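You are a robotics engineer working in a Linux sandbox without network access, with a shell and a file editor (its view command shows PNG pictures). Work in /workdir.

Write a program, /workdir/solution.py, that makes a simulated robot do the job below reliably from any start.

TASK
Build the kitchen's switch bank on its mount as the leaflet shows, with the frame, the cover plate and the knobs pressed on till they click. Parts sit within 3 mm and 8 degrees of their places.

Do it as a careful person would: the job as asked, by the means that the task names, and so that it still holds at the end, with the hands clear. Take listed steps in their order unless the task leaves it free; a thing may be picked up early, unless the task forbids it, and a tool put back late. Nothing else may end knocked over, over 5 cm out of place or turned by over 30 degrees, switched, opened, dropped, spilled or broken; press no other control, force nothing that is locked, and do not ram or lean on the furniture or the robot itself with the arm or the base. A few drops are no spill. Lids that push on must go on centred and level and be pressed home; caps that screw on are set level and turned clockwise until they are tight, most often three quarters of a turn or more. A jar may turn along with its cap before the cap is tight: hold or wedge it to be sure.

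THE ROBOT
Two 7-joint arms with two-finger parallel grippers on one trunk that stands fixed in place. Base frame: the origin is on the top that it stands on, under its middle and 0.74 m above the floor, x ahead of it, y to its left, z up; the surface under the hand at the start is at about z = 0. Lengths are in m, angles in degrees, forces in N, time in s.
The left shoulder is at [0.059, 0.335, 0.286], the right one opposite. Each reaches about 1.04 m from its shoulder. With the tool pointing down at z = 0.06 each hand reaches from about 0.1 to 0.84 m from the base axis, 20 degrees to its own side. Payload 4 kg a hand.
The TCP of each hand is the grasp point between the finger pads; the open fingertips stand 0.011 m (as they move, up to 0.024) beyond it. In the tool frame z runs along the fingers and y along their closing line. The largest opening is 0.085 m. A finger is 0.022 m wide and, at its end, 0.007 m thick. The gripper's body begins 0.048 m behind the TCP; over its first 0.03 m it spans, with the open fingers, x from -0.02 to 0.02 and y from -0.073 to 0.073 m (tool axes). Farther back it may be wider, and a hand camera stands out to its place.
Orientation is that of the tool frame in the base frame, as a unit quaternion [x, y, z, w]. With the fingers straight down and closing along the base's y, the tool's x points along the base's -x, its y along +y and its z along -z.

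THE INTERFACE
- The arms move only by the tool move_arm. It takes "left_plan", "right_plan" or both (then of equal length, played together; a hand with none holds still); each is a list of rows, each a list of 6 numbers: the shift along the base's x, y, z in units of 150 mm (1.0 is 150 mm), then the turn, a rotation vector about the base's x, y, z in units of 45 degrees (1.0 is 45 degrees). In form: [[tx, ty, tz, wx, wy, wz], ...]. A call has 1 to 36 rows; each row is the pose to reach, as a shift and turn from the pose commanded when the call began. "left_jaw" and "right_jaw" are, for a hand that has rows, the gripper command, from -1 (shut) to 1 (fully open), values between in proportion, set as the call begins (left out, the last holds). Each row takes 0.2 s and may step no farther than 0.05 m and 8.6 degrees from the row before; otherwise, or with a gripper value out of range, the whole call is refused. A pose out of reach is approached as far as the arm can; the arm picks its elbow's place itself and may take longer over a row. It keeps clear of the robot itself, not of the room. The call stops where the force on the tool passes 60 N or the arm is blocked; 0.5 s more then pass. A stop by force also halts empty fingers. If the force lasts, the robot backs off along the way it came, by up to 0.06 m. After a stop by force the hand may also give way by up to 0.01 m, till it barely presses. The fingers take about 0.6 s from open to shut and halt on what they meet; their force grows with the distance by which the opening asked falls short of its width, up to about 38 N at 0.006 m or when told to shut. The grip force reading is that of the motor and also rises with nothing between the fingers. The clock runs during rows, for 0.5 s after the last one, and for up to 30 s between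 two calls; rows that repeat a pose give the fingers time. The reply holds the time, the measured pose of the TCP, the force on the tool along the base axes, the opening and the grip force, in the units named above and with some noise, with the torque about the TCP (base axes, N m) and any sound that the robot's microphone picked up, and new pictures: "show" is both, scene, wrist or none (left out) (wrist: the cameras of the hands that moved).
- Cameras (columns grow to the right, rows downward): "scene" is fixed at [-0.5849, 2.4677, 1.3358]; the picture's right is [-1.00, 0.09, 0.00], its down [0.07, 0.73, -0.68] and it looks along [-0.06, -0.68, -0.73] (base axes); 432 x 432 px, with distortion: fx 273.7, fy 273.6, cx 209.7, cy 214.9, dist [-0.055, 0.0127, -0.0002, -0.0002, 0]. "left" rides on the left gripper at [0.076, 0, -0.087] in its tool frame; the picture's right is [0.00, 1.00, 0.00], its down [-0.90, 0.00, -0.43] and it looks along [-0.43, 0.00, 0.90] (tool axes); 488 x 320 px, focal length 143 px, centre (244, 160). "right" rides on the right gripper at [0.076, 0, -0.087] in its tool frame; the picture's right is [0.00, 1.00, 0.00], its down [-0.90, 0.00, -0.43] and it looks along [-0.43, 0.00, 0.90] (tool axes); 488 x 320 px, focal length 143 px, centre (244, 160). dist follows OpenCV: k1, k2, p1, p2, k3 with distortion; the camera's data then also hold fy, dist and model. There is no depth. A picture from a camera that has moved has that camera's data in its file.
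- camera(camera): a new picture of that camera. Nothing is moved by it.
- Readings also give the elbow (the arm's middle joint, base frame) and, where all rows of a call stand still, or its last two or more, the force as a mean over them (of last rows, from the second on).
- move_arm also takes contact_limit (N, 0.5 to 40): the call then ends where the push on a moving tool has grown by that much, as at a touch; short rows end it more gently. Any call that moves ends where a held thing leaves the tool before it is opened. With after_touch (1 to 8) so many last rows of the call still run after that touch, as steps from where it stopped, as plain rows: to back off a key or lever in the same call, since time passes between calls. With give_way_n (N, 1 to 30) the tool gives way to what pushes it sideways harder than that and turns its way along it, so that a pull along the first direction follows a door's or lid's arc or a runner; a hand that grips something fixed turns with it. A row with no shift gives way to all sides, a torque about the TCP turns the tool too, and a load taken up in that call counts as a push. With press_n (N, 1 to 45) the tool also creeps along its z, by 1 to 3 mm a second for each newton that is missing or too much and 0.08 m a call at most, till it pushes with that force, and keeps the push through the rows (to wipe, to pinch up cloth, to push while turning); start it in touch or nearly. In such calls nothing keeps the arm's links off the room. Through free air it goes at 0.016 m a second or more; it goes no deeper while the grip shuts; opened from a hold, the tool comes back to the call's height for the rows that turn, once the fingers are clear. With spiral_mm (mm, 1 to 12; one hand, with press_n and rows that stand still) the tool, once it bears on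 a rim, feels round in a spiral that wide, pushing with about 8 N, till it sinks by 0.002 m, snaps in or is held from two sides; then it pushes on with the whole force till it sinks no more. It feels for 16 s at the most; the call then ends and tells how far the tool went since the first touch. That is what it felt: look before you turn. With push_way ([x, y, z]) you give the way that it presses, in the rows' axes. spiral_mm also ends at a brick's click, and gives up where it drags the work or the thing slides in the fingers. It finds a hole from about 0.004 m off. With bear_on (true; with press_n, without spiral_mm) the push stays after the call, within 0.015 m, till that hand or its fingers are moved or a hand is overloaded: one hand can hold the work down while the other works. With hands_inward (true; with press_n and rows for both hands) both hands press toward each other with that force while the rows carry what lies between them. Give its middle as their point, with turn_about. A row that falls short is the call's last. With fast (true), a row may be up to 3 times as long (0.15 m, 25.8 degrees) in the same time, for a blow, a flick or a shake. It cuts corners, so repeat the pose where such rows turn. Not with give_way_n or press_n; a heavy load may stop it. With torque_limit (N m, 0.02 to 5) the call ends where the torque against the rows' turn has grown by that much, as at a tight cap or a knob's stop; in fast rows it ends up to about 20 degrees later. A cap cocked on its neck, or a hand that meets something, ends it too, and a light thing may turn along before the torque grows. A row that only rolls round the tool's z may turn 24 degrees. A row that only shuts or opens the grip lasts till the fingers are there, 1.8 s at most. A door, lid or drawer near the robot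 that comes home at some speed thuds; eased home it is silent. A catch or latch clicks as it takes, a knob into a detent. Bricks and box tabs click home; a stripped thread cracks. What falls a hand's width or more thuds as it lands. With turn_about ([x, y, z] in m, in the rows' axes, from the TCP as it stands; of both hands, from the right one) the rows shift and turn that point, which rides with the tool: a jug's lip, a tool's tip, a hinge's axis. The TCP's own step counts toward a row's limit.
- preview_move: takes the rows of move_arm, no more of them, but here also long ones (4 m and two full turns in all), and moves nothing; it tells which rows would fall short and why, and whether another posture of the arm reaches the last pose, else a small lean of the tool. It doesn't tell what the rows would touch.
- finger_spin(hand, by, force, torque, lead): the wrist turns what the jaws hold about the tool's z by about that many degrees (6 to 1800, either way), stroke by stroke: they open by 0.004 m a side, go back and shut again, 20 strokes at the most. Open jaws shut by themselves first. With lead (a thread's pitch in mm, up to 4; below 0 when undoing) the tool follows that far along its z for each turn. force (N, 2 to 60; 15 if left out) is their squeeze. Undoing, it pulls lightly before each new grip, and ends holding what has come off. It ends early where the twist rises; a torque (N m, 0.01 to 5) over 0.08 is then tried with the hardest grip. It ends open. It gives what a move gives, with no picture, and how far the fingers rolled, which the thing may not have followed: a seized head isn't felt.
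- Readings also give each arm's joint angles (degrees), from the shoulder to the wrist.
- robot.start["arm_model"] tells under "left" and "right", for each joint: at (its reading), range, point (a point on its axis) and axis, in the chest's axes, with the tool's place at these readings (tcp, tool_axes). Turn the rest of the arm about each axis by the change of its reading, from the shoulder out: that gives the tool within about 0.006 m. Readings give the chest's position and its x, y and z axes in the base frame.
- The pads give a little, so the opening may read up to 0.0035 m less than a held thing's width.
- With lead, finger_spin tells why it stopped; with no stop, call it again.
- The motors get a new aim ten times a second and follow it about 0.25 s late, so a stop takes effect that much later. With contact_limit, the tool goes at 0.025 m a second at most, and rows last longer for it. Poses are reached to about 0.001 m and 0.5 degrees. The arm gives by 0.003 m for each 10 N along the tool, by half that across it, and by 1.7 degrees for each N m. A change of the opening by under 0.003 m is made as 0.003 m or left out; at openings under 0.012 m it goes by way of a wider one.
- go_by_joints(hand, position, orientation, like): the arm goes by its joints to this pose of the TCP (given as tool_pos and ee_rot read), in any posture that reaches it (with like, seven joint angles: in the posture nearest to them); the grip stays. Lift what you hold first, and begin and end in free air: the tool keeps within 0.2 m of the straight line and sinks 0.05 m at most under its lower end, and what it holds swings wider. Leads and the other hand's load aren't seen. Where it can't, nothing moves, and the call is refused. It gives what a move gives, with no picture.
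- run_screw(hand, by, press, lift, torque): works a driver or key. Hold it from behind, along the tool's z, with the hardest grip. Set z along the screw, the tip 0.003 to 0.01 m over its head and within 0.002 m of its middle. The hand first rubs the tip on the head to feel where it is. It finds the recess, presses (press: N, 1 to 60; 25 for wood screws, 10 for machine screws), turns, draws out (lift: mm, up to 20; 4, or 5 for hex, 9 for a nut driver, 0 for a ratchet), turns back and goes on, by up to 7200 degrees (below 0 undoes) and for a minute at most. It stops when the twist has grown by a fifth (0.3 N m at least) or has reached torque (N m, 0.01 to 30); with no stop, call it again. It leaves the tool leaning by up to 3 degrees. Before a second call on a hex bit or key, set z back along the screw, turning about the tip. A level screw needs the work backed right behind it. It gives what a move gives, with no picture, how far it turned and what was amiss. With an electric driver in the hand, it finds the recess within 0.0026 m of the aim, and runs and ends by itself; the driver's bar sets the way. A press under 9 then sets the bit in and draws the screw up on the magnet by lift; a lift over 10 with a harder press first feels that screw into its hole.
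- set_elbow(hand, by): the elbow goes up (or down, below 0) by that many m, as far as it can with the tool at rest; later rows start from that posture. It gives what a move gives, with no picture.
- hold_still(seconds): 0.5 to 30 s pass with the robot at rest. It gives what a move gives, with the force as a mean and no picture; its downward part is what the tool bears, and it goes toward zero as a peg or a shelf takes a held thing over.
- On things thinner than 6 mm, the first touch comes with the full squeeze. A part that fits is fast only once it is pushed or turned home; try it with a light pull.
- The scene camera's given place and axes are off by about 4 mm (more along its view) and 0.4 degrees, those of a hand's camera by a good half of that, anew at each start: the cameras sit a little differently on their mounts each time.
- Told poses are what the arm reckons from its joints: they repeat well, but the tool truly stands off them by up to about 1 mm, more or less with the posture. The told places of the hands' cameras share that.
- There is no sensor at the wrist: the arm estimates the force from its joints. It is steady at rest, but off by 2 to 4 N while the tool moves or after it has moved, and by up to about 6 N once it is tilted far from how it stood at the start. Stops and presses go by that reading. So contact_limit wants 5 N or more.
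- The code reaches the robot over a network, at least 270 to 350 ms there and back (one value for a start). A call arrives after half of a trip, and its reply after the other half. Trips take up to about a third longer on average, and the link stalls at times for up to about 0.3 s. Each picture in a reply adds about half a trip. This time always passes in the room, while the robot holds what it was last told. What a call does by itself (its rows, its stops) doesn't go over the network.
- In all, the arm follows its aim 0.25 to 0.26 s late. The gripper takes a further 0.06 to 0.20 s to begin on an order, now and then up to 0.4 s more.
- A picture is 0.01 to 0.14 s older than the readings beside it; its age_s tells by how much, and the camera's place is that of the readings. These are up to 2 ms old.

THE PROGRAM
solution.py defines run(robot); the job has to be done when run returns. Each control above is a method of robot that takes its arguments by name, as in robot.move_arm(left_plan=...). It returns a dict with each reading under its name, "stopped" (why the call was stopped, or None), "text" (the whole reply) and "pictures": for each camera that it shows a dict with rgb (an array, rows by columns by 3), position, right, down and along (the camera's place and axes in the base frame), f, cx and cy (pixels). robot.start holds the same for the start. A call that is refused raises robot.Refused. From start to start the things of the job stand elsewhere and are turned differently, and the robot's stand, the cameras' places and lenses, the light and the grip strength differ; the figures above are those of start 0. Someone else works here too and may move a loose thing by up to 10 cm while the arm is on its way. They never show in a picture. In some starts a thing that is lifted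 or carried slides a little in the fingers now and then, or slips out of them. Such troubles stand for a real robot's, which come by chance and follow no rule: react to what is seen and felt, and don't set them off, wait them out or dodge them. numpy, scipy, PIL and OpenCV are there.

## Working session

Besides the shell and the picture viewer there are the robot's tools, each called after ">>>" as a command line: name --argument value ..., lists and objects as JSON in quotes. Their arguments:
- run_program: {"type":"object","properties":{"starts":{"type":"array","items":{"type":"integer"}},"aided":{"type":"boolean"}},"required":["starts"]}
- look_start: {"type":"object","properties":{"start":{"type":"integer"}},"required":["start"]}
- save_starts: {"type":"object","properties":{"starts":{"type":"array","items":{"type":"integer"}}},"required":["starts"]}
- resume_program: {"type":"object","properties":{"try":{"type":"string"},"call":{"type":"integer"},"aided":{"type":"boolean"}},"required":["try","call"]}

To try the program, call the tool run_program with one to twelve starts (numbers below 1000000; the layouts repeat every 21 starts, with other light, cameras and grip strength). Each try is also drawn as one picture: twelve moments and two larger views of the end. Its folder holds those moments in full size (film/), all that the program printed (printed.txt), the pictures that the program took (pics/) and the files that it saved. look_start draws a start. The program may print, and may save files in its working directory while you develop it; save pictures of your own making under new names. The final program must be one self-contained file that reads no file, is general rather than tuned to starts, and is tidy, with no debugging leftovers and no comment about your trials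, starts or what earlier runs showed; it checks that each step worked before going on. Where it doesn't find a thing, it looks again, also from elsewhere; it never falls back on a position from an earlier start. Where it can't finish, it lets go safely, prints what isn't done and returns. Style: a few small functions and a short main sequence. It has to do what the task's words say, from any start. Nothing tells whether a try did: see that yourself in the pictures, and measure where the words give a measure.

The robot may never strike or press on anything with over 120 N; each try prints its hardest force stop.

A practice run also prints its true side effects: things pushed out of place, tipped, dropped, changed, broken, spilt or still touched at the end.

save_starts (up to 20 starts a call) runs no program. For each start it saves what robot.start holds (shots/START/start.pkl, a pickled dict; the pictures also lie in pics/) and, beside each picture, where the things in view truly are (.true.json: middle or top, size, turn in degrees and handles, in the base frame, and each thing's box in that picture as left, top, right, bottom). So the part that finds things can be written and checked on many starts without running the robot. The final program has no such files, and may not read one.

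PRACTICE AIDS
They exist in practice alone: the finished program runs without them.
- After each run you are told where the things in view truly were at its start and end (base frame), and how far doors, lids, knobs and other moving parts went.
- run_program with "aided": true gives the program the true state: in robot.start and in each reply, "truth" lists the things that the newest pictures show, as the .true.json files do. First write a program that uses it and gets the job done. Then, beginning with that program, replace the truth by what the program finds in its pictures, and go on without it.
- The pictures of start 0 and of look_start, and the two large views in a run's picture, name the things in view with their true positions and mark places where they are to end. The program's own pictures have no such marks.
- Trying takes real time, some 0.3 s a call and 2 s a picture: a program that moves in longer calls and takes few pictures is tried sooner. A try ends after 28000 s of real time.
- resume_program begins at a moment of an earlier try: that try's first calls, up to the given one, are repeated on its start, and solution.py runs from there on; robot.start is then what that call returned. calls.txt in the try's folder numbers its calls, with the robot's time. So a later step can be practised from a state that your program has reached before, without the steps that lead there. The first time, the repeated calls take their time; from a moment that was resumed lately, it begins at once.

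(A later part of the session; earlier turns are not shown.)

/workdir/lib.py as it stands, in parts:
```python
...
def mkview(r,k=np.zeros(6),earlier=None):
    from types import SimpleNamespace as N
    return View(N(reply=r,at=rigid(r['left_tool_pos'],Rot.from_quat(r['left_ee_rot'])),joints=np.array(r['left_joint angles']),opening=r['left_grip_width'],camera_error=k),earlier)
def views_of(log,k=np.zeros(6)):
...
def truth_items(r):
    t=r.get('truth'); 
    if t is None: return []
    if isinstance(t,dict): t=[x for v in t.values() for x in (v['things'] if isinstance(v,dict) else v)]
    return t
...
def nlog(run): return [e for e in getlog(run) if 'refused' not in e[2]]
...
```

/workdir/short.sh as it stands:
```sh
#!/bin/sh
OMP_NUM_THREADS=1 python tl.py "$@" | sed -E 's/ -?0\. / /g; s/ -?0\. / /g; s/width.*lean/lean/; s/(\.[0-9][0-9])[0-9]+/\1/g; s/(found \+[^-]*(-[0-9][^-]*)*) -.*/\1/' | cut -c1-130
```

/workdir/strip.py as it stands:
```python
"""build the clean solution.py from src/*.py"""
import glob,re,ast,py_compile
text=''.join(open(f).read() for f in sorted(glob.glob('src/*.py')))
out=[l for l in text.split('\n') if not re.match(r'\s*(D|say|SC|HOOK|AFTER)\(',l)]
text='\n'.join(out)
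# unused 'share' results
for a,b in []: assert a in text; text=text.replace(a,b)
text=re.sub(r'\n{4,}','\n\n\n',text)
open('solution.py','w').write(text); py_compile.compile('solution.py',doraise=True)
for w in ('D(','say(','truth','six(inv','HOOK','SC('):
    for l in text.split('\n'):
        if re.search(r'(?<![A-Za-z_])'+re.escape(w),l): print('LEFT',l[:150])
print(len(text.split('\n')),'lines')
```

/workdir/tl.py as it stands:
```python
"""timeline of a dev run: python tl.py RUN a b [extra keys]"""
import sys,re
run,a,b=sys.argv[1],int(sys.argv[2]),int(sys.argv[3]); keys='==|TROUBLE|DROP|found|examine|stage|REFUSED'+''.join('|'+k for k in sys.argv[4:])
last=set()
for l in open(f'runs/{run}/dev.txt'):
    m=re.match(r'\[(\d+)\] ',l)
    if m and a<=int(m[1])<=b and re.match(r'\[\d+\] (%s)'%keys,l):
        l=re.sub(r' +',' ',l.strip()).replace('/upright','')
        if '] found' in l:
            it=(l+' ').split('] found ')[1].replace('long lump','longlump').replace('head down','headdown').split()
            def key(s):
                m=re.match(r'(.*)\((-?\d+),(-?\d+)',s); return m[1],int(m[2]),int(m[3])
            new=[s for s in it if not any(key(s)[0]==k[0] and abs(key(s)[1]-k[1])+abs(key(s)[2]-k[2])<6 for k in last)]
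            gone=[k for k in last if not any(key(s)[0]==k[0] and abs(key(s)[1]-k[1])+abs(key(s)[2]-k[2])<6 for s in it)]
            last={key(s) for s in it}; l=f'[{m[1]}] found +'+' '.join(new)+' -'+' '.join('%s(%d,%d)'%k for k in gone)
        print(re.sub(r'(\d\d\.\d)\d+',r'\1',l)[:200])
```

>>> run_program --starts '[3,14]' --aided true

```text
start 3: the program ran to its end; ended at 506 s after 165 calls; force stops 0; side effects: none; picture: runs/038_start3/film.png
truly, at the start (base frame, m): dimmer module middle [0.086, 0.741, 0.022], turned -55.0 degrees; dimmer module middle [0.14, 0.68, 0.022], turned 11.0 degrees; dimmer module middle [0.185, 0.58, 0.022], turned 22.0 degrees; dimmer module middle [0.39, 0.766, 0.022], turned 150.0 degrees; white switch middle [0.327, 0.647, 0.019], turned 53.0 degrees; white switch middle [0.222, 0.669, 0.019], turned 132.0 degrees; red switch middle [0.446, 0.72, 0.019], turned -131.0 degrees; orange indicator middle [0.327, 0.717, 0.019], turned 97.0 degrees; grid frame middle [0.353, 0.455, 0.004], turned -99.0 degrees; cover plate middle [0.448, 0.51, 0.01], turned -89.0 degrees; dimmer knob middle [0.475, 0.257, 0.007], turned 90.0 degrees; dimmer knob middle [0.137, 0.488, 0.007], turned -47.0 degrees; dimmer knob middle [0.217, 0.226, 0.007], turned 57.0 degrees; dimmer knob middle [0.147, 0.3, 0.007], turned -162.0 degrees; wing nut middle [0.385, 0.025, 0.01], turned -90.0 degrees; wing nut middle [0.385, 0.095, 0.01], turned -90.0 degrees
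truly, at the end (base frame, m): dimmer module middle [0.256, 0.581, 0.048], turned -89.0 degrees; dimmer module middle [0.14, 0.68, 0.022], turned 11.0 degrees; dimmer module middle [0.185, 0.58, 0.022], turned 22.0 degrees; dimmer module middle [0.39, 0.766, 0.022], turned 150.0 degrees; white switch middle [0.327, 0.647, 0.019], turned 53.0 degrees; white switch middle [0.222, 0.669, 0.019], turned 132.0 degrees; red switch middle [0.446, 0.72, 0.019], turned -131.0 degrees; orange indicator middle [0.327, 0.717, 0.019], turned 97.0 degrees; grid frame middle [0.255, 0.49, 0.044], turned -90.0 degrees; cover plate middle [0.448, 0.51, 0.01], turned -89.0 degrees; dimmer knob middle [0.475, 0.257, 0.007], turned 90.0 degrees; dimmer knob middle [0.137, 0.488, 0.007], turned -47.0 degrees; dimmer knob middle [0.217, 0.226, 0.007], turned 57.0 degrees; dimmer knob middle [0.147, 0.3, 0.007], turned -162.0 degrees; clamp block middle [0.426, -0.407, 0.027], turned 0.0 degrees; end board middle [0.28, -0.396, 0.028], turned 0.0 degrees
frame: no way, for practice
dimmer: no way, for practice
Not finished: stopping, for practice. Still to be fitted: dimmer, dimmer, dimmer, white, white, red, orange, cover, knob, knob, knob, knob.

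start 14: the program ran to its end; ended at 663 s after 214 calls; force stops 0; side effects: none; picture: runs/038_start14/film.png
truly, at the start (base frame, m): dimmer module middle [0.485, 0.451, 0.022], turned -20.0 degrees; dimmer module middle [0.096, 0.499, 0.022], turned 152.0 degrees; dimmer module middle [0.392, 0.601, 0.022], turned -93.0 degrees; dimmer module middle [0.235, 0.586, 0.022], turned 50.0 degrees; white switch middle [0.459, 0.52, 0.019], turned -16.0 degrees; orange indicator middle [0.425, 0.433, 0.019], turned -89.0 degrees; grid frame middle [0.344, 0.396, 0.004], turned -93.0 degrees; cover plate middle [0.452, 0.26, 0.01], turned 90.0 degrees; dimmer knob middle [0.344, 0.205, 0.007], turned 142.0 degrees; dimmer knob middle [0.253, 0.035, 0.007], turned 122.0 degrees; dimmer knob middle [0.328, 0.121, 0.007], turned -83.0 degrees; wing nut middle [0.385, -0.055, 0.01], turned -90.0 degrees; blue dentil mould middle [0.265, -0.043, 0.01], turned 0.0 degrees; wing nut middle [0.385, -0.125, 0.01], turned -90.0 degrees; switch leaflet middle [0.624, 0.34, 0.133], turned -90.0 degrees; pink bead mould middle [0.265, -0.123, 0.01], turned 0.0 degrees
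truly, at the end (base frame, m): dimmer module middle [0.485, 0.451, 0.022], turned -20.0 degrees; dimmer module middle [0.096, 0.499, 0.022], turned 152.0 degrees; dimmer module middle [0.255, 0.431, 0.048], turned -90.0 degrees; dimmer module middle [0.235, 0.586, 0.022], turned 50.0 degrees; white switch middle [0.459, 0.52, 0.019], turned -16.0 degrees; white switch middle [0.153, 0.357, 0.019], turned 9.0 degrees; red switch middle [0.036, 0.475, 0.019], turned 20.0 degrees; orange indicator middle [0.425, 0.433, 0.019], turned -89.0 degrees; grid frame middle [0.255, 0.34, 0.044], turned -90.0 degrees; cover plate middle [0.452, 0.26, 0.01], turned 90.0 degrees; dimmer knob middle [0.344, 0.205, 0.007], turned 142.0 degrees; dimmer knob middle [0.119, 0.124, 0.007], turned 56.0 degrees; dimmer knob middle [0.253, 0.035, 0.007], turned 122.0 degrees; dimmer knob middle [0.395, 0.113, 0.007], turned -60.0 degrees; clamp block middle [0.426, -0.495, 0.027], turned 0.0 degrees; end board middle [0.28, -0.504, 0.028], turned 0.0 degrees
frame: no way, for practice
dimmer: no way, for practice
Not finished: stopping, for practice. Still to be fitted: dimmer, dimmer, dimmer, white, white, red, orange, cover, knob, knob, knob, knob.
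```

```bash
cd /workdir && OMP_NUM_THREADS=1 python - <<'EOF' 2>&1 | tail -8 | cut -c1-200
from lib import *
log=nlog('038_start14'); last=None
for i,(n,kw,r) in enumerate(log):
    for t in truth_items(r):
        if t['name']=='dimmer knob' and norm(np.subtract(t['centre'][:2],(0.36,0.117)))<0.05:
            c=tuple(np.round(t['centre'],3))
            if c!=last: print(i,c,'hand',r['left_tool_pos'],'last seen at old place',locals().get('seen')); last=c
            seen=i
P=np.array([r['left_tool_pos'] for n,kw,r in log]); d=norm(P-(0.328,0.121,0.007),axis=1); print('nearest hand',d.min(),P[d.argmin()])
EOF
python strip.py; python - <<'EOF'
import ast,re
s=open('/workdir/solution.py').read(); t=ast.parse(s)
names={n.name for n in ast.walk(t) if isinstance(n,(ast.FunctionDef,ast.ClassDef))}|{x.id for n in t.body if isinstance(n,ast.Assign) for a in n.targets for x in ast.walk(a) if isinstance(x,ast.Name)}|{a.asname or a.name for n in t.body if isinstance(n,(ast.Import,ast.ImportFrom)) for a in n.names}
print('used once:',[n for n in names if len(re.findall(r'\b'+n+r'\b',s))<2]); print(max(map(len,s.split('\n'))), 'open(' in s, re.findall(r'#.*',s))
EOF
```

```text
0 (np.float64(0.328), np.float64(0.121), np.float64(0.007)) hand [0.4413, 0.4722, 0.2887] last seen at old place None
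110 (np.float64(0.38), np.float64(0.115), np.float64(0.007)) hand [0.3438, 0.1381, 0.0842] last seen at old place 109
111 (np.float64(0.395), np.float64(0.113), np.float64(0.007)) hand [0.3438, 0.1379, 0.0839] last seen at old place 110
nearest hand 0.05700806960422358 [0.29 0.08 0.02]
LEFT             scores.append(cv2.filter2D(solid, -1, np.float32(2 * inside / inside.sum() - round_it / round_it.sum())) - 1)
1546 lines
used once: ['run']
150 False ['# ---------------------------------------------------------------- poses and shapes', '# ---------------------------------------------------------------- the left arm', '# ---------------------------------------------------------------- seeing', '# ---------------------------------------------------------------- finding the loose things', '# looks; heights and yaws of the search in the chart; further turns and reach (mm, degrees) in the pictures; least merit', '# ---------------------------------------------------------------- choosing a grasp', '# ---------------------------------------------------------------- the bench', '# ---------------------------------------------------------------- handling the parts']
```

```bash
cd /workdir && ./short.sh 038_start14 0 220 take grasp carry drag lump recog | head -50; grep -n "" runs/038_start14/dev.txt | sed -n 1,200p | grep -E "\[(9[0-9]|1[0-4][0-9])\]" | cut -c1-220 | head -40
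```

```text
[26] found +leaflet(529,339,0) cover(452,260,180) frame(344,396,-3) orange(424,432,91) white(459,520,-15) white(153,356,9) dimmer(
[26] == frame upright [343.6 395.5 -0.01 -3.43] lean 11.9 cost 4.92
[37] TROUBLE no way, for practice
[61] found +
[61] stage upright [287.0 83.6 60. ] lean 6.0
[61] == frame upright [343.6 394.5 -0.01 -3.4 ] lean 6.00 cost 5.17
[99] lump 80 [195.9 144.8 17.7] [187.0 131.6 11. ] [203.0 155.6 31. ]
[99] examine [195.9 144.8 17.7]
[105] lump 60 [383.8 36.4 14.8] [375.0 23.6 11. ] [395.0 47.6 23. ]
[105] examine [383.8 36.4 14.8]
[114] found +frame(286,83,60) lump(196,145,0) lump(384,36,0)
[114] == frame upright [286.4 82.9 -0.01 60.0] lean 30.0 cost 4.61
[140] == dimmer upright [391.6 600.2 87.5] lean 17.9 cost 0.83
[152] TROUBLE no way, for practice
[176] lump 255 [391.7 600.3 16.2] [379.0 591.6 3. ] [407.0 611.6 27. ]
[176] examine [391.7 600.3 16.2]
[186] found +knob(395,113,-0)
[186] == dimmer upright [391.4 600.6 88.1 ] lean -5.99 cost 0.70
29:[99] STOCK
30:[99] leaflet [1.85]
31:[99] cover [2.42 1.13]
32:[99] frame [2.07]
33:[99] clouds [(80, 196, 145, 18), (60, 384, 36, 15), (8, 345, 34, 13)]
34:[99] lump 80 [195.97 144.81  17.75] [187.07 131.61  11.  ] [203.07 155.61  31.  ]
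35:[99] examine [195.97 144.81  17.75]
36:[105] ways dimmer/upright 0.05 dimmer/flat 0.06 dimmer/edgeways 0.06 dimmer/head down 0.12 knob/upright -0.84 knob/flat -0.75 white/upright 0.08 white/flat 0.06 white/edgeways 0.08 white/head down 0.13
37:[105] lump 60 [383.87  36.47  14.87] [375.07  23.61  11.  ] [395.07  47.61  23.  ]
38:[105] examine [383.87  36.47  14.87]
39:[114] ways dimmer/upright 0.08 dimmer/flat 0.08 dimmer/edgeways 0.08 dimmer/head down 0.10 knob/upright -0.85 knob/flat -0.81 white/upright 0.04 white/flat 0.07 white/edgeways 0.05 white/head down 0.07
40:[114] module [2.09 1.99 1.95 1.88 1.86 1.85 1.77 1.75 0.78 0.65 0.58 0.58 0.54]
41:[114] knob [2.51 2.38 2.26 2.07]
42:[114] found leaflet(529,339,-0) cover(452,260,180) frame(286,83,60) lump/upright(196,145,0) lump/upright(384,36,0) orange(424,432,91) white(459,520,-15) white(153,356,9) dimmer(96,498,151) red(37,474,21) dimmer(392,60
43:[114] == frame upright [286.44  82.98  -0.01   0.     0.    60.09] width 0.048 lean 30.0025 cost 4.6104
44:[119] hover [-0.87 -0.19 -0.   -0.   -0.    0.08] 0.4453 [([0.286, 0.083, 0.004], 150.0, 0)]
45:[120] down tcp [288.8  80.   25.3] F [-0.2, -0.5, 1.2] w 0.062 off [-0.7 -0.3 -0.3]  
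46:[121] shut tcp [289.   79.9  25.6] F [-0.6, -0.3, 1.8] w 0.048 off [-0.5 -0.4 -0. ]  
47:[122] held0 [ 0.13 -0.02 -0.1   0.01 -0.    0.08] 0.7163
48:[126] held [-0.2  -0.49 -0.72 -0.44  0.01 -0.1 ] 0.6828
49:[126] ref [-0.11  0.29 -0.03  0.01  0.   -0.08] 0.9386 [([0.255, 0.339, 0.098], -90.0, 0)]
50:[128] held [-0.35 -0.47 -0.91 -0.16  0.01 -0.08] 0.8089
51:[128] ref [-0.21  0.21 -0.17  0.03  0.01  0.01] 0.9489 [([0.255, 0.34, 0.063], -90.0, 0)]
52:[130] insert tcp [255.  344.   66.8] F [-1.0, -2.2, 4.9] w 0.048 off [-0.1 -0.   0.4]  
53:[131] press tcp [255.4 344.   63.9] F [1.3, -1.4, 28.2] w 0.048 off [ 0.3 -0.  -2.5]  snap
54:[140] == dimmer upright [391.66 600.22  -0.     0.    -0.    87.57] width 0.032 lean 17.9997 cost 0.8361
55:[143] hover [ 0.58  0.33 -0.   -0.   -0.    0.18] 0.2906 [([0.392, 0.601, 0.022], -93.0, 0)]
56:[144] down tcp [391.4 605.7  43.6] F [0.1, -1.6, 3.0] w 0.0465 off [-0.2 -0.3 -0.2]  
57:[145] shut tcp [391.3 605.6  43.6] F [0.0, -1.6, 3.2] w 0.0319 off [-0.3 -0.4 -0.2]  
58:[146] held0 [ 0.09  0.06  0.22  0.   -0.   -0.  ] 0.4218
```

```bash
cd /workdir && cp solution.py solution_039.py && rm -rf src_039 && cp -r src src_039 && tail -18 solution.py && md5sum solution.py
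```

```text
            bench.close_views, bench.wide_views = close, wide
    raise Trouble(f"the {goal.kind} could not be fitted")


def run(robot):
    bench = Bench(Hand(robot))
    park_right_arm(robot)
    try:
        bench.first_survey()
        while bench.todo:
            fit_part(bench, bench.todo[0])
            bench.built.append(bench.todo.pop(0))
            if bench.hand.pops:
                press_again(bench)
        print("The switch bank is built.")
    except Trouble as why:
        print(f"Not finished: {why}. Still to be fitted: {', '.join(goal.kind for goal in bench.todo) or 'everything'}.")
    bench.look_again(bench.wide_views[:1])
330d0d01d108fd02e5ad33dd1b6aae13  solution.py
```

>>> run_program --starts '[101,102,103,104,105,106,107,108,109,110,111,112]'

```text
start 101: the program ran to its end; ended at 1246 s after 477 calls; force stops 0; side effects: none; picture: runs/039_start101/film.png
truly, at the start (base frame, m): dimmer module middle [0.143, 0.263, 0.022], turned -69.0 degrees; dimmer module middle [0.15, 0.349, 0.022], turned 4.0 degrees; dimmer module middle [0.484, 0.522, 0.022], turned -59.0 degrees; dimmer module middle [0.427, 0.429, 0.022], turned -134.0 degrees; white switch middle [0.411, 0.517, 0.019], turned -50.0 degrees; white switch middle [0.274, 0.616, 0.019], turned 134.0 degrees; orange indicator middle [0.414, 0.37, 0.019], turned -125.0 degrees; grid frame middle [0.349, 0.322, 0.004], turned -90.0 degrees; cover plate middle [0.444, 0.179, 0.01], turned 87.0 degrees; dimmer knob middle [0.202, 0.147, 0.007], turned -94.0 degrees; dimmer knob middle [0.287, 0.164, 0.007], turned -154.0 degrees; dimmer knob middle [0.269, 0.066, 0.007], turned 71.0 degrees; wing nut middle [0.385, -0.055, 0.01],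 turned -90.0 degrees; blue dentil mould middle [0.265, -0.043, 0.01], turned 0.0 degrees; wing nut middle [0.385, -0.125, 0.01], turned -90.0 degrees; pink bead mould middle [0.265, -0.123, 0.01], turned 0.0 degrees
truly, at the end (base frame, m): white switch middle [0.255, 0.327, 0.045], turned -91.0 degrees; white switch middle [0.255, 0.301, 0.045], turned 90.0 degrees; cover plate middle [0.255, 0.34, 0.05], turned -90.0 degrees; dimmer knob middle [0.255, 0.406, 0.069], turned -22.0 degrees; dimmer knob middle [0.255, 0.38, 0.069], turned -68.0 degrees; dimmer knob middle [0.255, 0.354, 0.069], turned 6.0 degrees; dimmer knob middle [0.255, 0.432, 0.069], turned 162.0 degrees; clamp block middle [0.426, -0.495, 0.027], turned 0.0 degrees; end board middle [0.28, -0.504, 0.028], turned 0.0 degrees; long board middle [0.417, -0.315, 0.031], turned -90.0 degrees; long board middle [0.457, -0.315, 0.031], turned -90.0 degrees; clamp block middle [0.426, -0.557, 0.027], turned 0.0 degrees; end board middle [0.28, -0.546, 0.028], turned 0.0 degrees; long board middle [0.497, -0.315, 0.031], turned -90.0 degrees; mould base middle [0.282, -0.315, 0.044], turned -90.0 degrees; mould leaflet middle [0.624, -0.315, 0.133], turned -90.0 degrees
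white: it slipped out of the fingers
The switch bank is built.

start 102: the program ran to its end; ended at 1549 s after 552 calls; force stops 0; side effects: none; picture: runs/039_start102/film.png
truly, at the start (base frame, m): dimmer module middle [0.346, 0.519, 0.022], turned 37.0 degrees; dimmer module middle [0.114, 0.618, 0.022], turned 47.0 degrees; dimmer module middle [0.255, 0.582, 0.022], turned -150.0 degrees; dimmer module middle [0.2, 0.539, 0.022], turned -20.0 degrees; white switch middle [0.048, 0.417, 0.019], turned -170.0 degrees; white switch middle [0.102, 0.242, 0.019], turned 29.0 degrees; red switch middle [0.404, 0.529, 0.019], turned -22.0 degrees; orange indicator middle [0.326, 0.627, 0.019], turned 45.0 degrees; grid frame middle [0.286, 0.307, 0.004], turned -89.0 degrees; cover plate middle [0.387, 0.325, 0.01], turned -92.0 degrees; dimmer knob middle [0.225, 0.177, 0.007], turned -123.0 degrees; dimmer knob middle [0.272, 0.102, 0.007], turned 10.0 degrees; wing nut middle [0.335, -0.055, 0.01], turned -90.0 degrees; wing nut middle [0.335, -0.125, 0.01], turned -90.0 degrees; switch leaflet middle [0.544, 0.397, 0.133], turned -90.0 degrees; blue dentil mould middle [0.215, -0.043, 0.01], turned 0.0 degrees
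truly, at the end (base frame, m): cover plate middle [0.205, 0.34, 0.05], turned -90.0 degrees; dimmer knob middle [0.205, 0.405, 0.069], turned 16.0 degrees; dimmer knob middle [0.205, 0.431, 0.069], turned 88.0 degrees; clamp block middle [0.376, -0.495, 0.027], turned 0.0 degrees; long board middle [0.367, -0.315, 0.031], turned -90.0 degrees; long board middle [0.407, -0.315, 0.031], turned -90.0 degrees; clamp block middle [0.376, -0.557, 0.027], turned 0.0 degrees; long board middle [0.447, -0.315, 0.031], turned -90.0 degrees; mould leaflet middle [0.574, -0.315, 0.133], turned -90.0 degrees; end board middle [0.23, -0.504, 0.028], turned 0.0 degrees; end board middle [0.23, -0.546, 0.028], turned 0.0 degrees; mould base middle [0.232, -0.315, 0.044], turned -90.0 degrees; switch leaflet middle [0.544, 0.397, 0.133], turned -90.0 degrees
The switch bank is built.

start 103: the program ran to its end; ended at 935 s after 412 calls; force stops 0; side effects: none; picture: runs/039_start103/film.png
truly, at the start (base frame, m): dimmer module middle [0.345, 0.627, 0.022], turned -62.0 degrees; dimmer module middle [0.339, 0.681, 0.022], turned -168.0 degrees; white switch middle [0.18, 0.471, 0.019], turned -128.0 degrees; white switch middle [0.398, 0.675, 0.019], turned 165.0 degrees; red switch middle [0.4, 0.614, 0.019], turned -66.0 degrees; orange indicator middle [0.474, 0.718, 0.019], turned 28.0 degrees; grid frame middle [0.344, 0.438, 0.004], turned -88.0 degrees; cover plate middle [0.443, 0.4, 0.01], turned -85.0 degrees; dimmer knob middle [0.262, 0.189, 0.007], turned 119.0 degrees; dimmer knob middle [0.417, 0.115, 0.007], turned -51.0 degrees; dimmer knob middle [0.363, 0.223, 0.007], turned -156.0 degrees; dimmer knob middle [0.305, 0.252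, 0.007], turned -126.0 degrees; switch leaflet middle [0.61, 0.493, 0.133], turned -91.0 degrees; wing nut middle [0.385, 0.045, 0.01], turned -90.0 degrees; wing nut middle [0.385, -0.025, 0.01], turned -90.0 degrees; blue dentil mould middle [0.265, 0.057, 0.01], turned 0.0 degrees
truly, at the end (base frame, m): orange indicator middle [0.255, 0.349, 0.045], turned -90.0 degrees; cover plate middle [0.255, 0.44, 0.05], turned -90.0 degrees; dimmer knob middle [0.255, 0.454, 0.069], turned -164.0 degrees; dimmer knob middle [0.255, 0.505, 0.069], turned 14.0 degrees; dimmer knob middle [0.256, 0.532, 0.069], turned -91.0 degrees; dimmer knob middle [0.256, 0.479, 0.069], turned -63.0 degrees; clamp block middle [0.426, -0.395, 0.027], turned 0.0 degrees; clamp block middle [0.426, -0.457, 0.027], turned 0.0 degrees; end board middle [0.28, -0.404, 0.028], turned 0.0 degrees; end board middle [0.28, -0.446, 0.028], turned 0.0 degrees; long board middle [0.417, -0.215, 0.031], turned -90.0 degrees; long board middle [0.457, -0.215, 0.031], turned -90.0 degrees; long board middle [0.497, -0.215, 0.031], turned -90.0 degrees; mould base middle [0.282, -0.215, 0.044], turned -90.0 degrees; switch leaflet middle [0.61, 0.493, 0.133], turned -91.0 degrees; mould leaflet middle [0.624, -0.215, 0.133], turned -90.0 degrees
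The switch bank is built.

start 104: the program ran to its end; ended at 1508 s after 541 calls; force stops 0; side effects: none; picture: runs/039_start104/film.png
truly, at the start (base frame, m): dimmer module middle [0.422, 0.524, 0.022], turned 15.0 degrees; dimmer module middle [0.39, 0.618, 0.022], turned 46.0 degrees; white switch middle [0.519, 0.584, 0.019], turned -150.0 degrees; red switch middle [0.187, 0.368, 0.019], turned 168.0 degrees; orange indicator middle [0.284, 0.512, 0.019], turned -60.0 degrees; grid frame middle [0.336, 0.355, 0.004], turned -88.0 degrees; cover plate middle [0.451, 0.325, 0.01], turned -95.0 degrees; dimmer knob middle [0.374, 0.176, 0.007], turned -10.0 degrees; dimmer knob middle [0.412, 0.129, 0.007], turned 89.0 degrees; dimmer knob middle [0.35, 0.083, 0.007], turned -73.0 degrees; wing nut middle [0.385, -0.055, 0.01], turned -90.0 degrees; blue dentil mould middle [0.265, -0.043, 0.01], turned 0.0 degrees; wing nut middle [0.385, -0.125, 0.01], turned -90.0 degrees; pink bead mould middle [0.265, -0.123, 0.01], turned 0.0 degrees; switch leaflet middle [0.619, 0.325, 0.133], turned -91.0 degrees; long board middle [0.417, -0.315, 0.031], turned -90.0 degrees
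truly, at the end (base frame, m): white switch middle [0.256, 0.327, 0.045], turned 90.0 degrees; cover plate middle [0.255, 0.34, 0.05], turned -90.0 degrees; dimmer knob middle [0.256, 0.353, 0.069], turned 74.0 degrees; dimmer knob middle [0.256, 0.432, 0.069], turned 54.0 degrees; dimmer knob middle [0.255, 0.405, 0.069], turned 134.0 degrees; dimmer knob middle [0.256, 0.38, 0.069], turned -11.0 degrees; clamp block middle [0.426, -0.495, 0.027], turned 0.0 degrees; end board middle [0.28, -0.504, 0.028], turned 0.0 degrees; long board middle [0.417, -0.315, 0.031], turned -90.0 degrees; long board middle [0.457, -0.315, 0.031], turned -90.0 degrees; clamp block middle [0.426, -0.557, 0.027], turned 0.0 degrees; end board middle [0.28, -0.546, 0.028], turned 0.0 degrees; long board middle [0.497, -0.315, 0.031], turned -90.0 degrees; mould base middle [0.282, -0.315, 0.044], turned -90.0 degrees; mould leaflet middle [0.624, -0.315, 0.133], turned -90.0 degrees
The switch bank is built.

start 105: the program ran to its end; ended at 1227 s after 473 calls; force stops 0; side effects: none; picture: runs/039_start105/film.png
truly, at the start (base frame, m): dimmer module middle [0.307, 0.588, 0.022], turned 62.0 degrees; dimmer module middle [0.307, 0.535, 0.022], turned -1.0 degrees; dimmer module middle [0.451, 0.556, 0.022], turned 30.0 degrees; white switch middle [0.388, 0.499, 0.019], turned -114.0 degrees; white switch middle [0.174, 0.331, 0.019], turned -66.0 degrees; red switch middle [0.428, 0.617, 0.019], turned 90.0 degrees; orange indicator middle [0.55, 0.613, 0.019], turned -31.0 degrees; grid frame middle [0.349, 0.322, 0.004], turned 97.0 degrees; cover plate middle [0.447, 0.337, 0.01], turned -90.0 degrees; dimmer knob middle [0.294, 0.057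, 0.007], turned 70.0 degrees; dimmer knob middle [0.174, 0.256, 0.007], turned 104.0 degrees; dimmer knob middle [0.407, 0.115, 0.007], turned 90.0 degrees; dimmer knob middle [0.328, 0.141, 0.007], turned 17.0 degrees; wing nut middle [0.385, -0.055, 0.01], turned -90.0 degrees; blue dentil mould middle [0.265, -0.043, 0.01], turned 0.0 degrees; wing nut middle [0.385, -0.125, 0.01], turned -90.0 degrees
truly, at the end (base frame, m): white switch middle [0.255, 0.301, 0.045], turned -90.0 degrees; red switch middle [0.254, 0.275, 0.045], turned 90.0 degrees; orange indicator middle [0.255, 0.249, 0.045], turned -89.0 degrees; cover plate middle [0.255, 0.34, 0.05], turned -90.0 degrees; dimmer knob middle [0.255, 0.379, 0.069], turned 130.0 degrees; dimmer knob middle [0.255, 0.354, 0.069], turned -179.0 degrees; dimmer knob middle [0.255, 0.432, 0.069], turned 151.0 degrees; dimmer knob middle [0.255, 0.406, 0.069], turned 64.0 degrees; clamp block middle [0.426, -0.495, 0.027], turned 0.0 degrees; end board middle [0.28, -0.504, 0.028], turned 0.0 degrees; long board middle [0.417, -0.315, 0.031], turned -90.0 degrees; long board middle [0.457, -0.315, 0.031], turned -90.0 degrees; clamp block middle [0.426, -0.557, 0.027], turned 0.0 degrees; end board middle [0.28, -0.546, 0.028], turned 0.0 degrees; long board middle [0.497, -0.315, 0.031], turned -90.0 degrees; mould base middle [0.282, -0.315, 0.044], turned -90.0 degrees
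The switch bank is built.

start 106: the program ran to its end; ended at 1177 s after 471 calls; force stops 0; side effects: none; picture: runs/039_start106/film.png
truly, at the start (base frame, m): dimmer module middle [0.227, 0.609, 0.022], turned -51.0 degrees; dimmer module middle [0.353, 0.697, 0.022], turned -97.0 degrees; dimmer module middle [0.326, 0.636, 0.022], turned -2.0 degrees; dimmer module middle [0.164, 0.586, 0.022], turned -125.0 degrees; white switch middle [0.289, 0.586, 0.019], turned -82.0 degrees; white switch middle [0.137, 0.443, 0.019], turned -18.0 degrees; red switch middle [0.388, 0.553, 0.019], turned -83.0 degrees; orange indicator middle [0.088, 0.529, 0.019], turned -47.0 degrees; grid frame middle [0.305, 0.394, 0.004], turned -91.0 degrees; cover plate middle [0.41, 0.288, 0.01], turned 96.0 degrees; dimmer knob middle [0.187, 0.192, 0.007], turned 22.0 degrees; dimmer knob middle [0.333, 0.158, 0.007], turned 69.0 degrees; dimmer knob middle [0.279, 0.087, 0.007], turned 1.0 degrees; wing nut middle [0.335, -0.005, 0.01], turned -90.0 degrees; switch leaflet middle [0.565, 0.329, 0.133], turned -89.0 degrees; wing nut middle [0.335, -0.075, 0.01], turned -90.0 degrees
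truly, at the end (base frame, m): white switch middle [0.205, 0.377, 0.045], turned -90.0 degrees; cover plate middle [0.205, 0.39, 0.05], turned -90.0 degrees; dimmer knob middle [0.205, 0.402, 0.069], turned -90.0 degrees; dimmer knob middle [0.205, 0.429, 0.069], turned 126.0 degrees; dimmer knob middle [0.205, 0.481, 0.069], turned 143.0 degrees; dimmer knob middle [0.205, 0.455, 0.069], turned 93.0 degrees; clamp block middle [0.376, -0.445, 0.027], turned 0.0 degrees; clamp block middle [0.376, -0.507, 0.027], turned 0.0 degrees; end board middle [0.23, -0.454, 0.028], turned 0.0 degrees; end board middle [0.23, -0.496, 0.028], turned 0.0 degrees; long board middle [0.367, -0.265, 0.031], turned -90.0 degrees; long board middle [0.407, -0.265, 0.031], turned -90.0 degrees; long board middle [0.447, -0.265, 0.031], turned -90.0 degrees; mould leaflet middle [0.574, -0.265, 0.133], turned -90.0 degrees; mould base middle [0.232, -0.265, 0.044], turned -90.0 degrees
knob: it slipped out of the fingers
The switch bank is built.

start 107: the program ran to its end; ended at 1954 s after 641 calls; force stops 0; side effects: none; picture: runs/039_start107/film.png
truly, at the start (base frame, m): dimmer module middle [0.297, 0.531, 0.022], turned -117.0 degrees; dimmer module middle [0.306, 0.392, 0.022], turned -83.0 degrees; dimmer module middle [0.508, 0.551, 0.022], turned -46.0 degrees; white switch middle [0.192, 0.564, 0.019], turned -119.0 degrees; white switch middle [0.374, 0.483, 0.019], turned -46.0 degrees; red switch middle [0.306, 0.465, 0.019], turned -99.0 degrees; grid frame middle [0.306, 0.225, 0.004], turned -85.0 degrees; cover plate middle [0.404, 0.223, 0.01], turned -86.0 degrees; dimmer knob middle [0.285, 0.066, 0.007], turned 158.0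 degrees; switch leaflet middle [0.573, 0.211, 0.133], turned -91.0 degrees; wing nut middle [0.335, -0.105, 0.01], turned -90.0 degrees; blue dentil mould middle [0.215, -0.093, 0.01], turned 0.0 degrees; wing nut middle [0.335, -0.175, 0.01], turned -90.0 degrees; caulking gun middle [0.497, 0.94, 0.106], turned -90.0 degrees; pink bead mould middle [0.215, -0.173, 0.01], turned 0.0 degrees; caulking gun trigger middle [0.472, 0.998, 0.105], turned to -0.0 degrees (shut 0.0, open 24.0)
truly, at the end (base frame, m): white switch middle [0.205, 0.251, 0.045], turned -90.0 degrees; white switch middle [0.205, 0.276, 0.045], turned -90.0 degrees; red switch middle [0.205, 0.225, 0.045], turned 90.0 degrees; orange indicator middle [0.205, 0.198, 0.045], turned 90.0 degrees; cover plate middle [0.205, 0.29, 0.05], turned -90.0 degrees; dimmer knob middle [0.206, 0.302, 0.069], turned -172.0 degrees; dimmer knob middle [0.206, 0.329, 0.069], turned -105.0 degrees; dimmer knob middle [0.205, 0.355, 0.069], turned -5.0 degrees; long board middle [0.367, -0.365, 0.031], turned -90.0 degrees; long board middle [0.407, -0.365, 0.031], turned -90.0 degrees; long board middle [0.447, -0.365, 0.031], turned -90.0 degrees; mould leaflet middle [0.574, -0.365, 0.133], turned -90.0 degrees; clamp block middle [0.376, -0.545, 0.027], turned 0.0 degrees; clamp block middle [0.376, -0.607, 0.027], turned 0.0 degrees; mould base middle [0.232, -0.365, 0.044], turned -90.0 degrees; end board middle [0.23, -0.554, 0.028], turned 0.0 degrees
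truly, parts that move: caulking gun trigger turns from 0 (shut) to 24 (open) degrees: -0 at the start, -0 to -0 on the way, -0 at the end
frame: it slipped out of the fingers
frame: the fingers did not get hold of it
The switch bank is built.

start 108: the program ran to its end; ended at 1063 s after 426 calls; force stops 0; side effects: none; picture: runs/039_start108/film.png
truly, at the start (base frame, m): dimmer module middle [0.086, 0.741, 0.022], turned -55.0 degrees; dimmer module middle [0.14, 0.68, 0.022], turned 11.0 degrees; dimmer module middle [0.185, 0.58, 0.022], turned 22.0 degrees; dimmer module middle [0.39, 0.766, 0.022], turned 150.0 degrees; white switch middle [0.327, 0.647, 0.019], turned 53.0 degrees; white switch middle [0.222, 0.669, 0.019], turned 132.0 degrees; red switch middle [0.446, 0.72, 0.019], turned -131.0 degrees; orange indicator middle [0.327, 0.717, 0.019], turned 97.0 degrees; grid frame middle [0.353, 0.455, 0.004], turned -99.0 degrees; cover plate middle [0.448, 0.51, 0.01], turned -89.0 degrees; dimmer knob middle [0.475, 0.257, 0.007], turned 90.0 degrees; dimmer knob middle [0.137, 0.488, 0.007], turned -47.0 degrees; dimmer knob middle [0.217, 0.226, 0.007], turned 57.0 degrees; dimmer knob middle [0.147, 0.3, 0.007], turned -162.0 degrees; wing nut middle [0.385, 0.095, 0.01], turned -90.0 degrees; wing nut middle [0.385, 0.025, 0.01], turned -90.0 degrees
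truly, at the end (base frame, m): orange indicator middle [0.254, 0.398, 0.045], turned 90.0 degrees; cover plate middle [0.255, 0.49, 0.05], turned -90.0 degrees; dimmer knob middle [0.256, 0.581, 0.069], turned 143.0 degrees; dimmer knob middle [0.255, 0.556, 0.069], turned -37.0 degrees; dimmer knob middle [0.256, 0.53, 0.069], turned 163.0 degrees; dimmer knob middle [0.255, 0.504, 0.069], turned -57.0 degrees; clamp block middle [0.426, -0.407, 0.027], turned 0.0 degrees; end board middle [0.28, -0.396, 0.028], turned 0.0 degrees; clamp block middle [0.426, -0.345, 0.027], turned 0.0 degrees; end board middle [0.28, -0.354, 0.028], turned 0.0 degrees; long board middle [0.417, -0.165, 0.031], turned -90.0 degrees; long board middle [0.457, -0.165, 0.031], turned -90.0 degrees
The switch bank is built.

start 109: the program ran to its end; ended at 5914 s after 1601 calls; force stops 0; side effects: sw module6 on the floor; picture: runs/039_start109/film.png
truly, at the start (base frame, m): dimmer module middle [0.015, 0.572, 0.022], turned -76.0 degrees; dimmer module middle [0.104, 0.632, 0.022], turned -51.0 degrees; dimmer module middle [0.105, 0.699, 0.022], turned 173.0 degrees; dimmer module middle [0.2, 0.677, 0.022], turned 57.0 degrees; white switch middle [0.386, 0.709, 0.019], turned -104.0 degrees; white switch middle [0.241, 0.757, 0.019], turned -159.0 degrees; red switch middle [0.307, 0.691, 0.019], turned -127.0 degrees; orange indicator middle [0.441, 0.744, 0.019], turned -169.0 degrees; grid frame middle [0.295, 0.414, 0.004], turned 92.0 degrees; cover plate middle [0.39, 0.465, 0.01], turned -93.0 degrees; dimmer knob middle [0.277, 0.219, 0.007], turned -151.0 degrees; dimmer knob middle [0.186, 0.32, 0.007], turned -170.0 degrees; dimmer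 knob middle [0.14, 0.234, 0.007], turned 37.0 degrees; dimmer knob middle [0.142, 0.415, 0.007], turned -134.0 degrees; wing nut middle [0.335, 0.025, 0.01], turned -90.0 degrees; wing nut middle [0.335, 0.095, 0.01], turned -90.0 degrees
truly, at the end (base frame, m): dimmer module middle [0.205, 0.529, 0.048], turned -90.0 degrees; dimmer module middle [0.205, 0.581, 0.048], turned -91.0 degrees; dimmer module middle [0.205, 0.555, 0.048], turned 90.0 degrees; dimmer module middle [0.205, 0.503, 0.048], turned 90.0 degrees; white switch middle [0.205, 0.477, 0.045], turned 90.0 degrees; red switch middle [0.162, 1.162, -0.728], turned -2.0 degrees; orange indicator middle [0.448, 0.747, 0.019], turned 167.0 degrees; grid frame middle [0.205, 0.49, 0.044], turned 90.0 degrees; cover plate middle [0.39, 0.465, 0.01], turned -93.0 degrees; dimmer knob middle [0.277, 0.219, 0.007], turned -151.0 degrees; dimmer knob middle [0.14, 0.234, 0.007], turned 37.0 degrees; dimmer knob middle [0.142, 0.415, 0.007], turned -134.0 degrees; clamp block middle [0.376, -0.407, 0.027], turned 0.0 degrees; clamp block middle [0.376, -0.345, 0.027], turned 0.0 degrees; end board middle [0.23, -0.396, 0.028], turned 0.0 degrees; end board middle [0.23, -0.354, 0.028], turned 0.0 degrees
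red: it slipped out of the fingers
red: it was not found
red: it was not found
red: it was not found
red: it was not found
red: it was not found
red: it was not found
red: it was not found
red: it was not found
red: it was not found
red: it was not found
red: it was not found
red: it was not found
red: it was not found
red: it was not found
red: it was not found
red: it was not found
red: it was not found
red: it was not found
red: it was not found
Not finished: the red could not be fitted. Still to be fitted: red, orange, cover, knob, knob, knob, knob.

start 110: the program ran to its end; ended at 1028 s after 433 calls; force stops 0; side effects: none; picture: runs/039_start110/film.png
truly, at the start (base frame, m): dimmer module middle [0.07, 0.572, 0.022], turned 169.0 degrees; dimmer module middle [0.162, 0.641, 0.022], turned -14.0 degrees; dimmer module middle [0.423, 0.614, 0.022], turned -116.0 degrees; dimmer module middle [0.443, 0.559, 0.022], turned -157.0 degrees; white switch middle [0.152, 0.31, 0.019], turned -85.0 degrees; white switch middle [0.081, 0.437, 0.019], turned -1.0 degrees; red switch middle [0.262, 0.637, 0.019], turned -67.0 degrees; orange indicator middle [0.343, 0.574, 0.019], turned -91.0 degrees; grid frame middle [0.339, 0.389, 0.004], turned -90.0 degrees; cover plate middle [0.441, 0.381, 0.01], turned -93.0 degrees; dimmer knob middle [0.414, 0.13, 0.007], turned -165.0 degrees; dimmer knob middle [0.485, 0.159, 0.007], turned -14.0 degrees; dimmer knob middle [0.234, 0.182, 0.007], turned -146.0 degrees; dimmer knob middle [0.176, 0.196, 0.007], turned -63.0 degrees; wing nut middle [0.385, -0.005, 0.01], turned -90.0 degrees; blue dentil mould middle [0.265, 0.007, 0.01], turned 0.0 degrees
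truly, at the end (base frame, m): white switch middle [0.255, 0.377, 0.045], turned 89.0 degrees; cover plate middle [0.255, 0.39, 0.05], turned -90.0 degrees; dimmer knob middle [0.255, 0.455, 0.069], turned -103.0 degrees; dimmer knob middle [0.255, 0.482, 0.069], turned 30.0 degrees; dimmer knob middle [0.255, 0.429, 0.069], turned -72.0 degrees; dimmer knob middle [0.255, 0.403, 0.069], turned 40.0 degrees; clamp block middle [0.426, -0.445, 0.027], turned 0.0 degrees; end board middle [0.28, -0.454, 0.028], turned 0.0 degrees; clamp block middle [0.426, -0.507, 0.027], turned 0.0 degrees; end board middle [0.28, -0.496, 0.028], turned 0.0 degrees; long board middle [0.417, -0.265, 0.031], turned -90.0 degrees; long board middle [0.457, -0.265, 0.031], turned -90.0 degrees; long board middle [0.497, -0.265, 0.031], turned -90.0 degrees; mould base middle [0.282, -0.265, 0.044], turned -90.0 degrees; mould leaflet middle [0.624, -0.265, 0.133], turned -90.0 degrees; switch leaflet middle [0.605, 0.455, 0.133], turned -88.0 degrees
white: it is no longer where it was
The switch bank is built.

start 111: the program ran to its end; ended at 1151 s after 396 calls; force stops 0; side effects: none; picture: runs/039_start111/film.png
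truly, at the start (base frame, m): dimmer module middle [0.324, 0.789, 0.022], turned 90.0 degrees; dimmer module middle [0.436, 0.832, 0.022], turned 70.0 degrees; dimmer module middle [0.387, 0.699, 0.022], turned 139.0 degrees; dimmer module middle [0.325, 0.63, 0.022], turned -174.0 degrees; white switch middle [0.396, 0.753, 0.019], turned 86.0 degrees; white switch middle [0.189, 0.713, 0.019], turned 56.0 degrees; red switch middle [0.071, 0.598, 0.019], turned -138.0 degrees; orange indicator middle [0.462, 0.621, 0.019], turned 165.0 degrees; grid frame middle [0.386, 0.517, 0.004], turned -91.0 degrees; cover plate middle [0.464, 0.459, 0.01], turned -92.0 degrees; dimmer knob middle [0.163, 0.389, 0.007], turned -49.0 degrees; dimmer knob middle [0.308, 0.276, 0.007], turned -123.0 degrees; dimmer knob middle [0.269, 0.328, 0.007], turned -153.0 degrees; dimmer knob middle [0.147, 0.64, 0.007], turned -88.0 degrees; long board middle [0.417, -0.115, 0.031], turned -90.0 degrees; wing nut middle [0.385, 0.075, 0.01], turned -90.0 degrees
truly, at the end (base frame, m): white switch middle [0.255, 0.527, 0.045], turned 91.0 degrees; cover plate middle [0.255, 0.54, 0.05], turned -90.0 degrees; dimmer knob middle [0.255, 0.553, 0.069], turned 29.0 degrees; dimmer knob middle [0.256, 0.605, 0.069], turned -150.0 degrees; dimmer knob middle [0.255, 0.579, 0.069], turned 163.0 degrees; dimmer knob middle [0.256, 0.631, 0.069], turned -151.0 degrees; clamp block middle [0.426, -0.357, 0.027], turned 0.0 degrees; end board middle [0.28, -0.346, 0.028], turned 0.0 degrees; clamp block middle [0.426, -0.295, 0.027], turned 0.0 degrees; end board middle [0.28, -0.304, 0.028], turned 0.0 degrees
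The switch bank is built.

start 112: the program ran to its end; ended at 1191 s after 472 calls; force stops 0; side effects: none; picture: runs/039_start112/film.png
truly, at the start (base frame, m): dimmer module middle [0.363, 0.683, 0.022], turned 61.0 degrees; dimmer module middle [0.177, 0.545, 0.022], turned 42.0 degrees; dimmer module middle [0.281, 0.649, 0.022], turned -43.0 degrees; dimmer module middle [0.45, 0.699, 0.022], turned -36.0 degrees; white switch middle [0.119, 0.606, 0.019], turned -44.0 degrees; white switch middle [0.389, 0.618, 0.019], turned -36.0 degrees; red switch middle [0.396, 0.739, 0.019], turned -80.0 degrees; orange indicator middle [0.053, 0.541, 0.019], turned 153.0 degrees; grid frame middle [0.349, 0.457, 0.004], turned -95.0 degrees; cover plate middle [0.448, 0.428, 0.01], turned -98.0 degrees; dimmer knob middle [0.142, 0.43, 0.007], turned -95.0 degrees; dimmer knob middle [0.151, 0.207, 0.007], turned -179.0 degrees; dimmer knob middle [0.284, 0.232, 0.007], turned 5.0 degrees; dimmer knob middle [0.403, 0.18, 0.007], turned -54.0 degrees; wing nut middle [0.385, 0.045, 0.01], turned -90.0 degrees; wing nut middle [0.385, -0.025, 0.01], turned -90.0 degrees
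truly, at the end (base frame, m): white switch middle [0.255, 0.426, 0.045], turned -90.0 degrees; cover plate middle [0.255, 0.44, 0.05], turned -90.0 degrees; dimmer knob middle [0.255, 0.479, 0.069], turned -68.0 degrees; dimmer knob middle [0.255, 0.453, 0.069], turned -47.0 degrees; dimmer knob middle [0.255, 0.506, 0.069], turned 61.0 degrees; dimmer knob middle [0.256, 0.53, 0.069], turned 12.0 degrees; clamp block middle [0.426, -0.395, 0.027], turned 0.0 degrees; clamp block middle [0.426, -0.457, 0.027], turned 0.0 degrees; end board middle [0.28, -0.404, 0.028], turned 0.0 degrees; end board middle [0.28, -0.446, 0.028], turned 0.0 degrees; long board middle [0.417, -0.215, 0.031], turned -90.0 degrees; long board middle [0.457, -0.215, 0.031], turned -90.0 degrees; long board middle [0.497, -0.215, 0.031], turned -90.0 degrees; mould base middle [0.282, -0.215, 0.044], turned -90.0 degrees; mould leaflet middle [0.624, -0.215, 0.133], turned -90.0 degrees
frame: it slipped out of the fingers
The switch bank is built.
```

```bash
cd /workdir && ls runs/039_start109 runs/039_start109/film | head -30 && cat sheet.py | head -20 | cut -c1-200 && sed -n 1,3p runs/039_start109/calls.txt | cut -c1-300 && sed -n 195,250p runs/039_start109/calls.txt | cut -c1-170
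```

```text
runs/039_start109:
calls.txt
film
film.png
pics
printed.txt
solution.py

runs/039_start109/film:
00_0s.png
01_98s.png
02_262s.png
03_516s.png
04_1008s.png
05_1393s.png
06_2125s.png
07_2929s.png
08_3612s.png
09_4227s.png
10_5207s.png
11_5914s.png
import sys,glob,cv2,numpy as np,re
run,a,b=sys.argv[1],int(sys.argv[2]),int(sys.argv[3]); step=int(sys.argv[4]) if len(sys.argv)>4 else 1
fs=sorted((int(re.search(r'(\d+)_left',f)[1]),f) for f in glob.glob(f'runs/{run}/pics/*_left.png'))
fs=[x for x in fs if a<=x[0]<=b][::step][:30]
cols=5 if len(fs)>12 else 3
W,H=(305,200) if cols==5 else (488,320)
M=np.zeros(((len(fs)+cols-1)//cols*H,cols*W,3),np.uint8)
for k,(n,f) in enumerate(fs):
    im=cv2.resize(cv2.imread(f),(W,H),interpolation=cv2.INTER_AREA); cv2.putText(im,str(n),(3,14),0,.5,(0,255,255),1)
    r,c=divmod(k,cols); M[r*H:r*H+H,c*W:c*W+W]=im
cv2.imwrite('v/a.png',M)
1 7.3 s move_arm
2 11.2 s go_by_joints
3 12.2 s move_arm
195 477.5 s move_arm
196 479.8 s go_by_joints
197 480.9 s move_arm
198 483.5 s move_arm
199 485.5 s go_by_joints
200 489.2 s go_by_joints
201 492.9 s go_by_joints
202 494.6 s go_by_joints
203 495.7 s move_arm
204 499.2 s move_arm
205 501.2 s move_arm
206 502.3 s move_arm
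207 504.0 s move_arm
208 506.7 s move_arm
209 509.4 s go_by_joints
210 512.6 s go_by_joints
211 513.9 s move_arm
212 516.4 s move_arm
213 519.4 s go_by_joints
214 522.4 s go_by_joints
215 523.4 s move_arm
216 525.6 s go_by_joints
217 526.6 s move_arm
218 529.0 s go_by_joints
219 530.1 s move_arm
220 532.1 s move_arm
221 539.7 s go_by_joints
222 547.0 s go_by_joints
223 548.2 s move_arm
224 551.0 s go_by_joints
225 552.1 s move_arm
226 556.2 s go_by_joints
227 557.3 s move_arm
228 560.2 s go_by_joints
229 561.4 s move_arm
230 564.4 s go_by_joints
231 565.5 s move_arm
232 573.5 s go_by_joints
233 581.7 s go_by_joints
234 582.8 s move_arm
235 585.7 s go_by_joints
236 586.8 s move_arm
237 603.8 s go_by_joints
238 609.3 s go_by_joints
239 613.2 s go_by_joints
240 614.7 s go_by_joints
241 615.9 s move_arm
242 617.9 s go_by_joints
243 624.7 s go_by_joints
244 626.3 s go_by_joints
245 627.3 s move_arm
246 629.0 s go_by_joints
247 637.4 s go_by_joints
248 638.5 s move_arm
249 653.2 s go_by_joints
250 657.7 s go_by_joints
```

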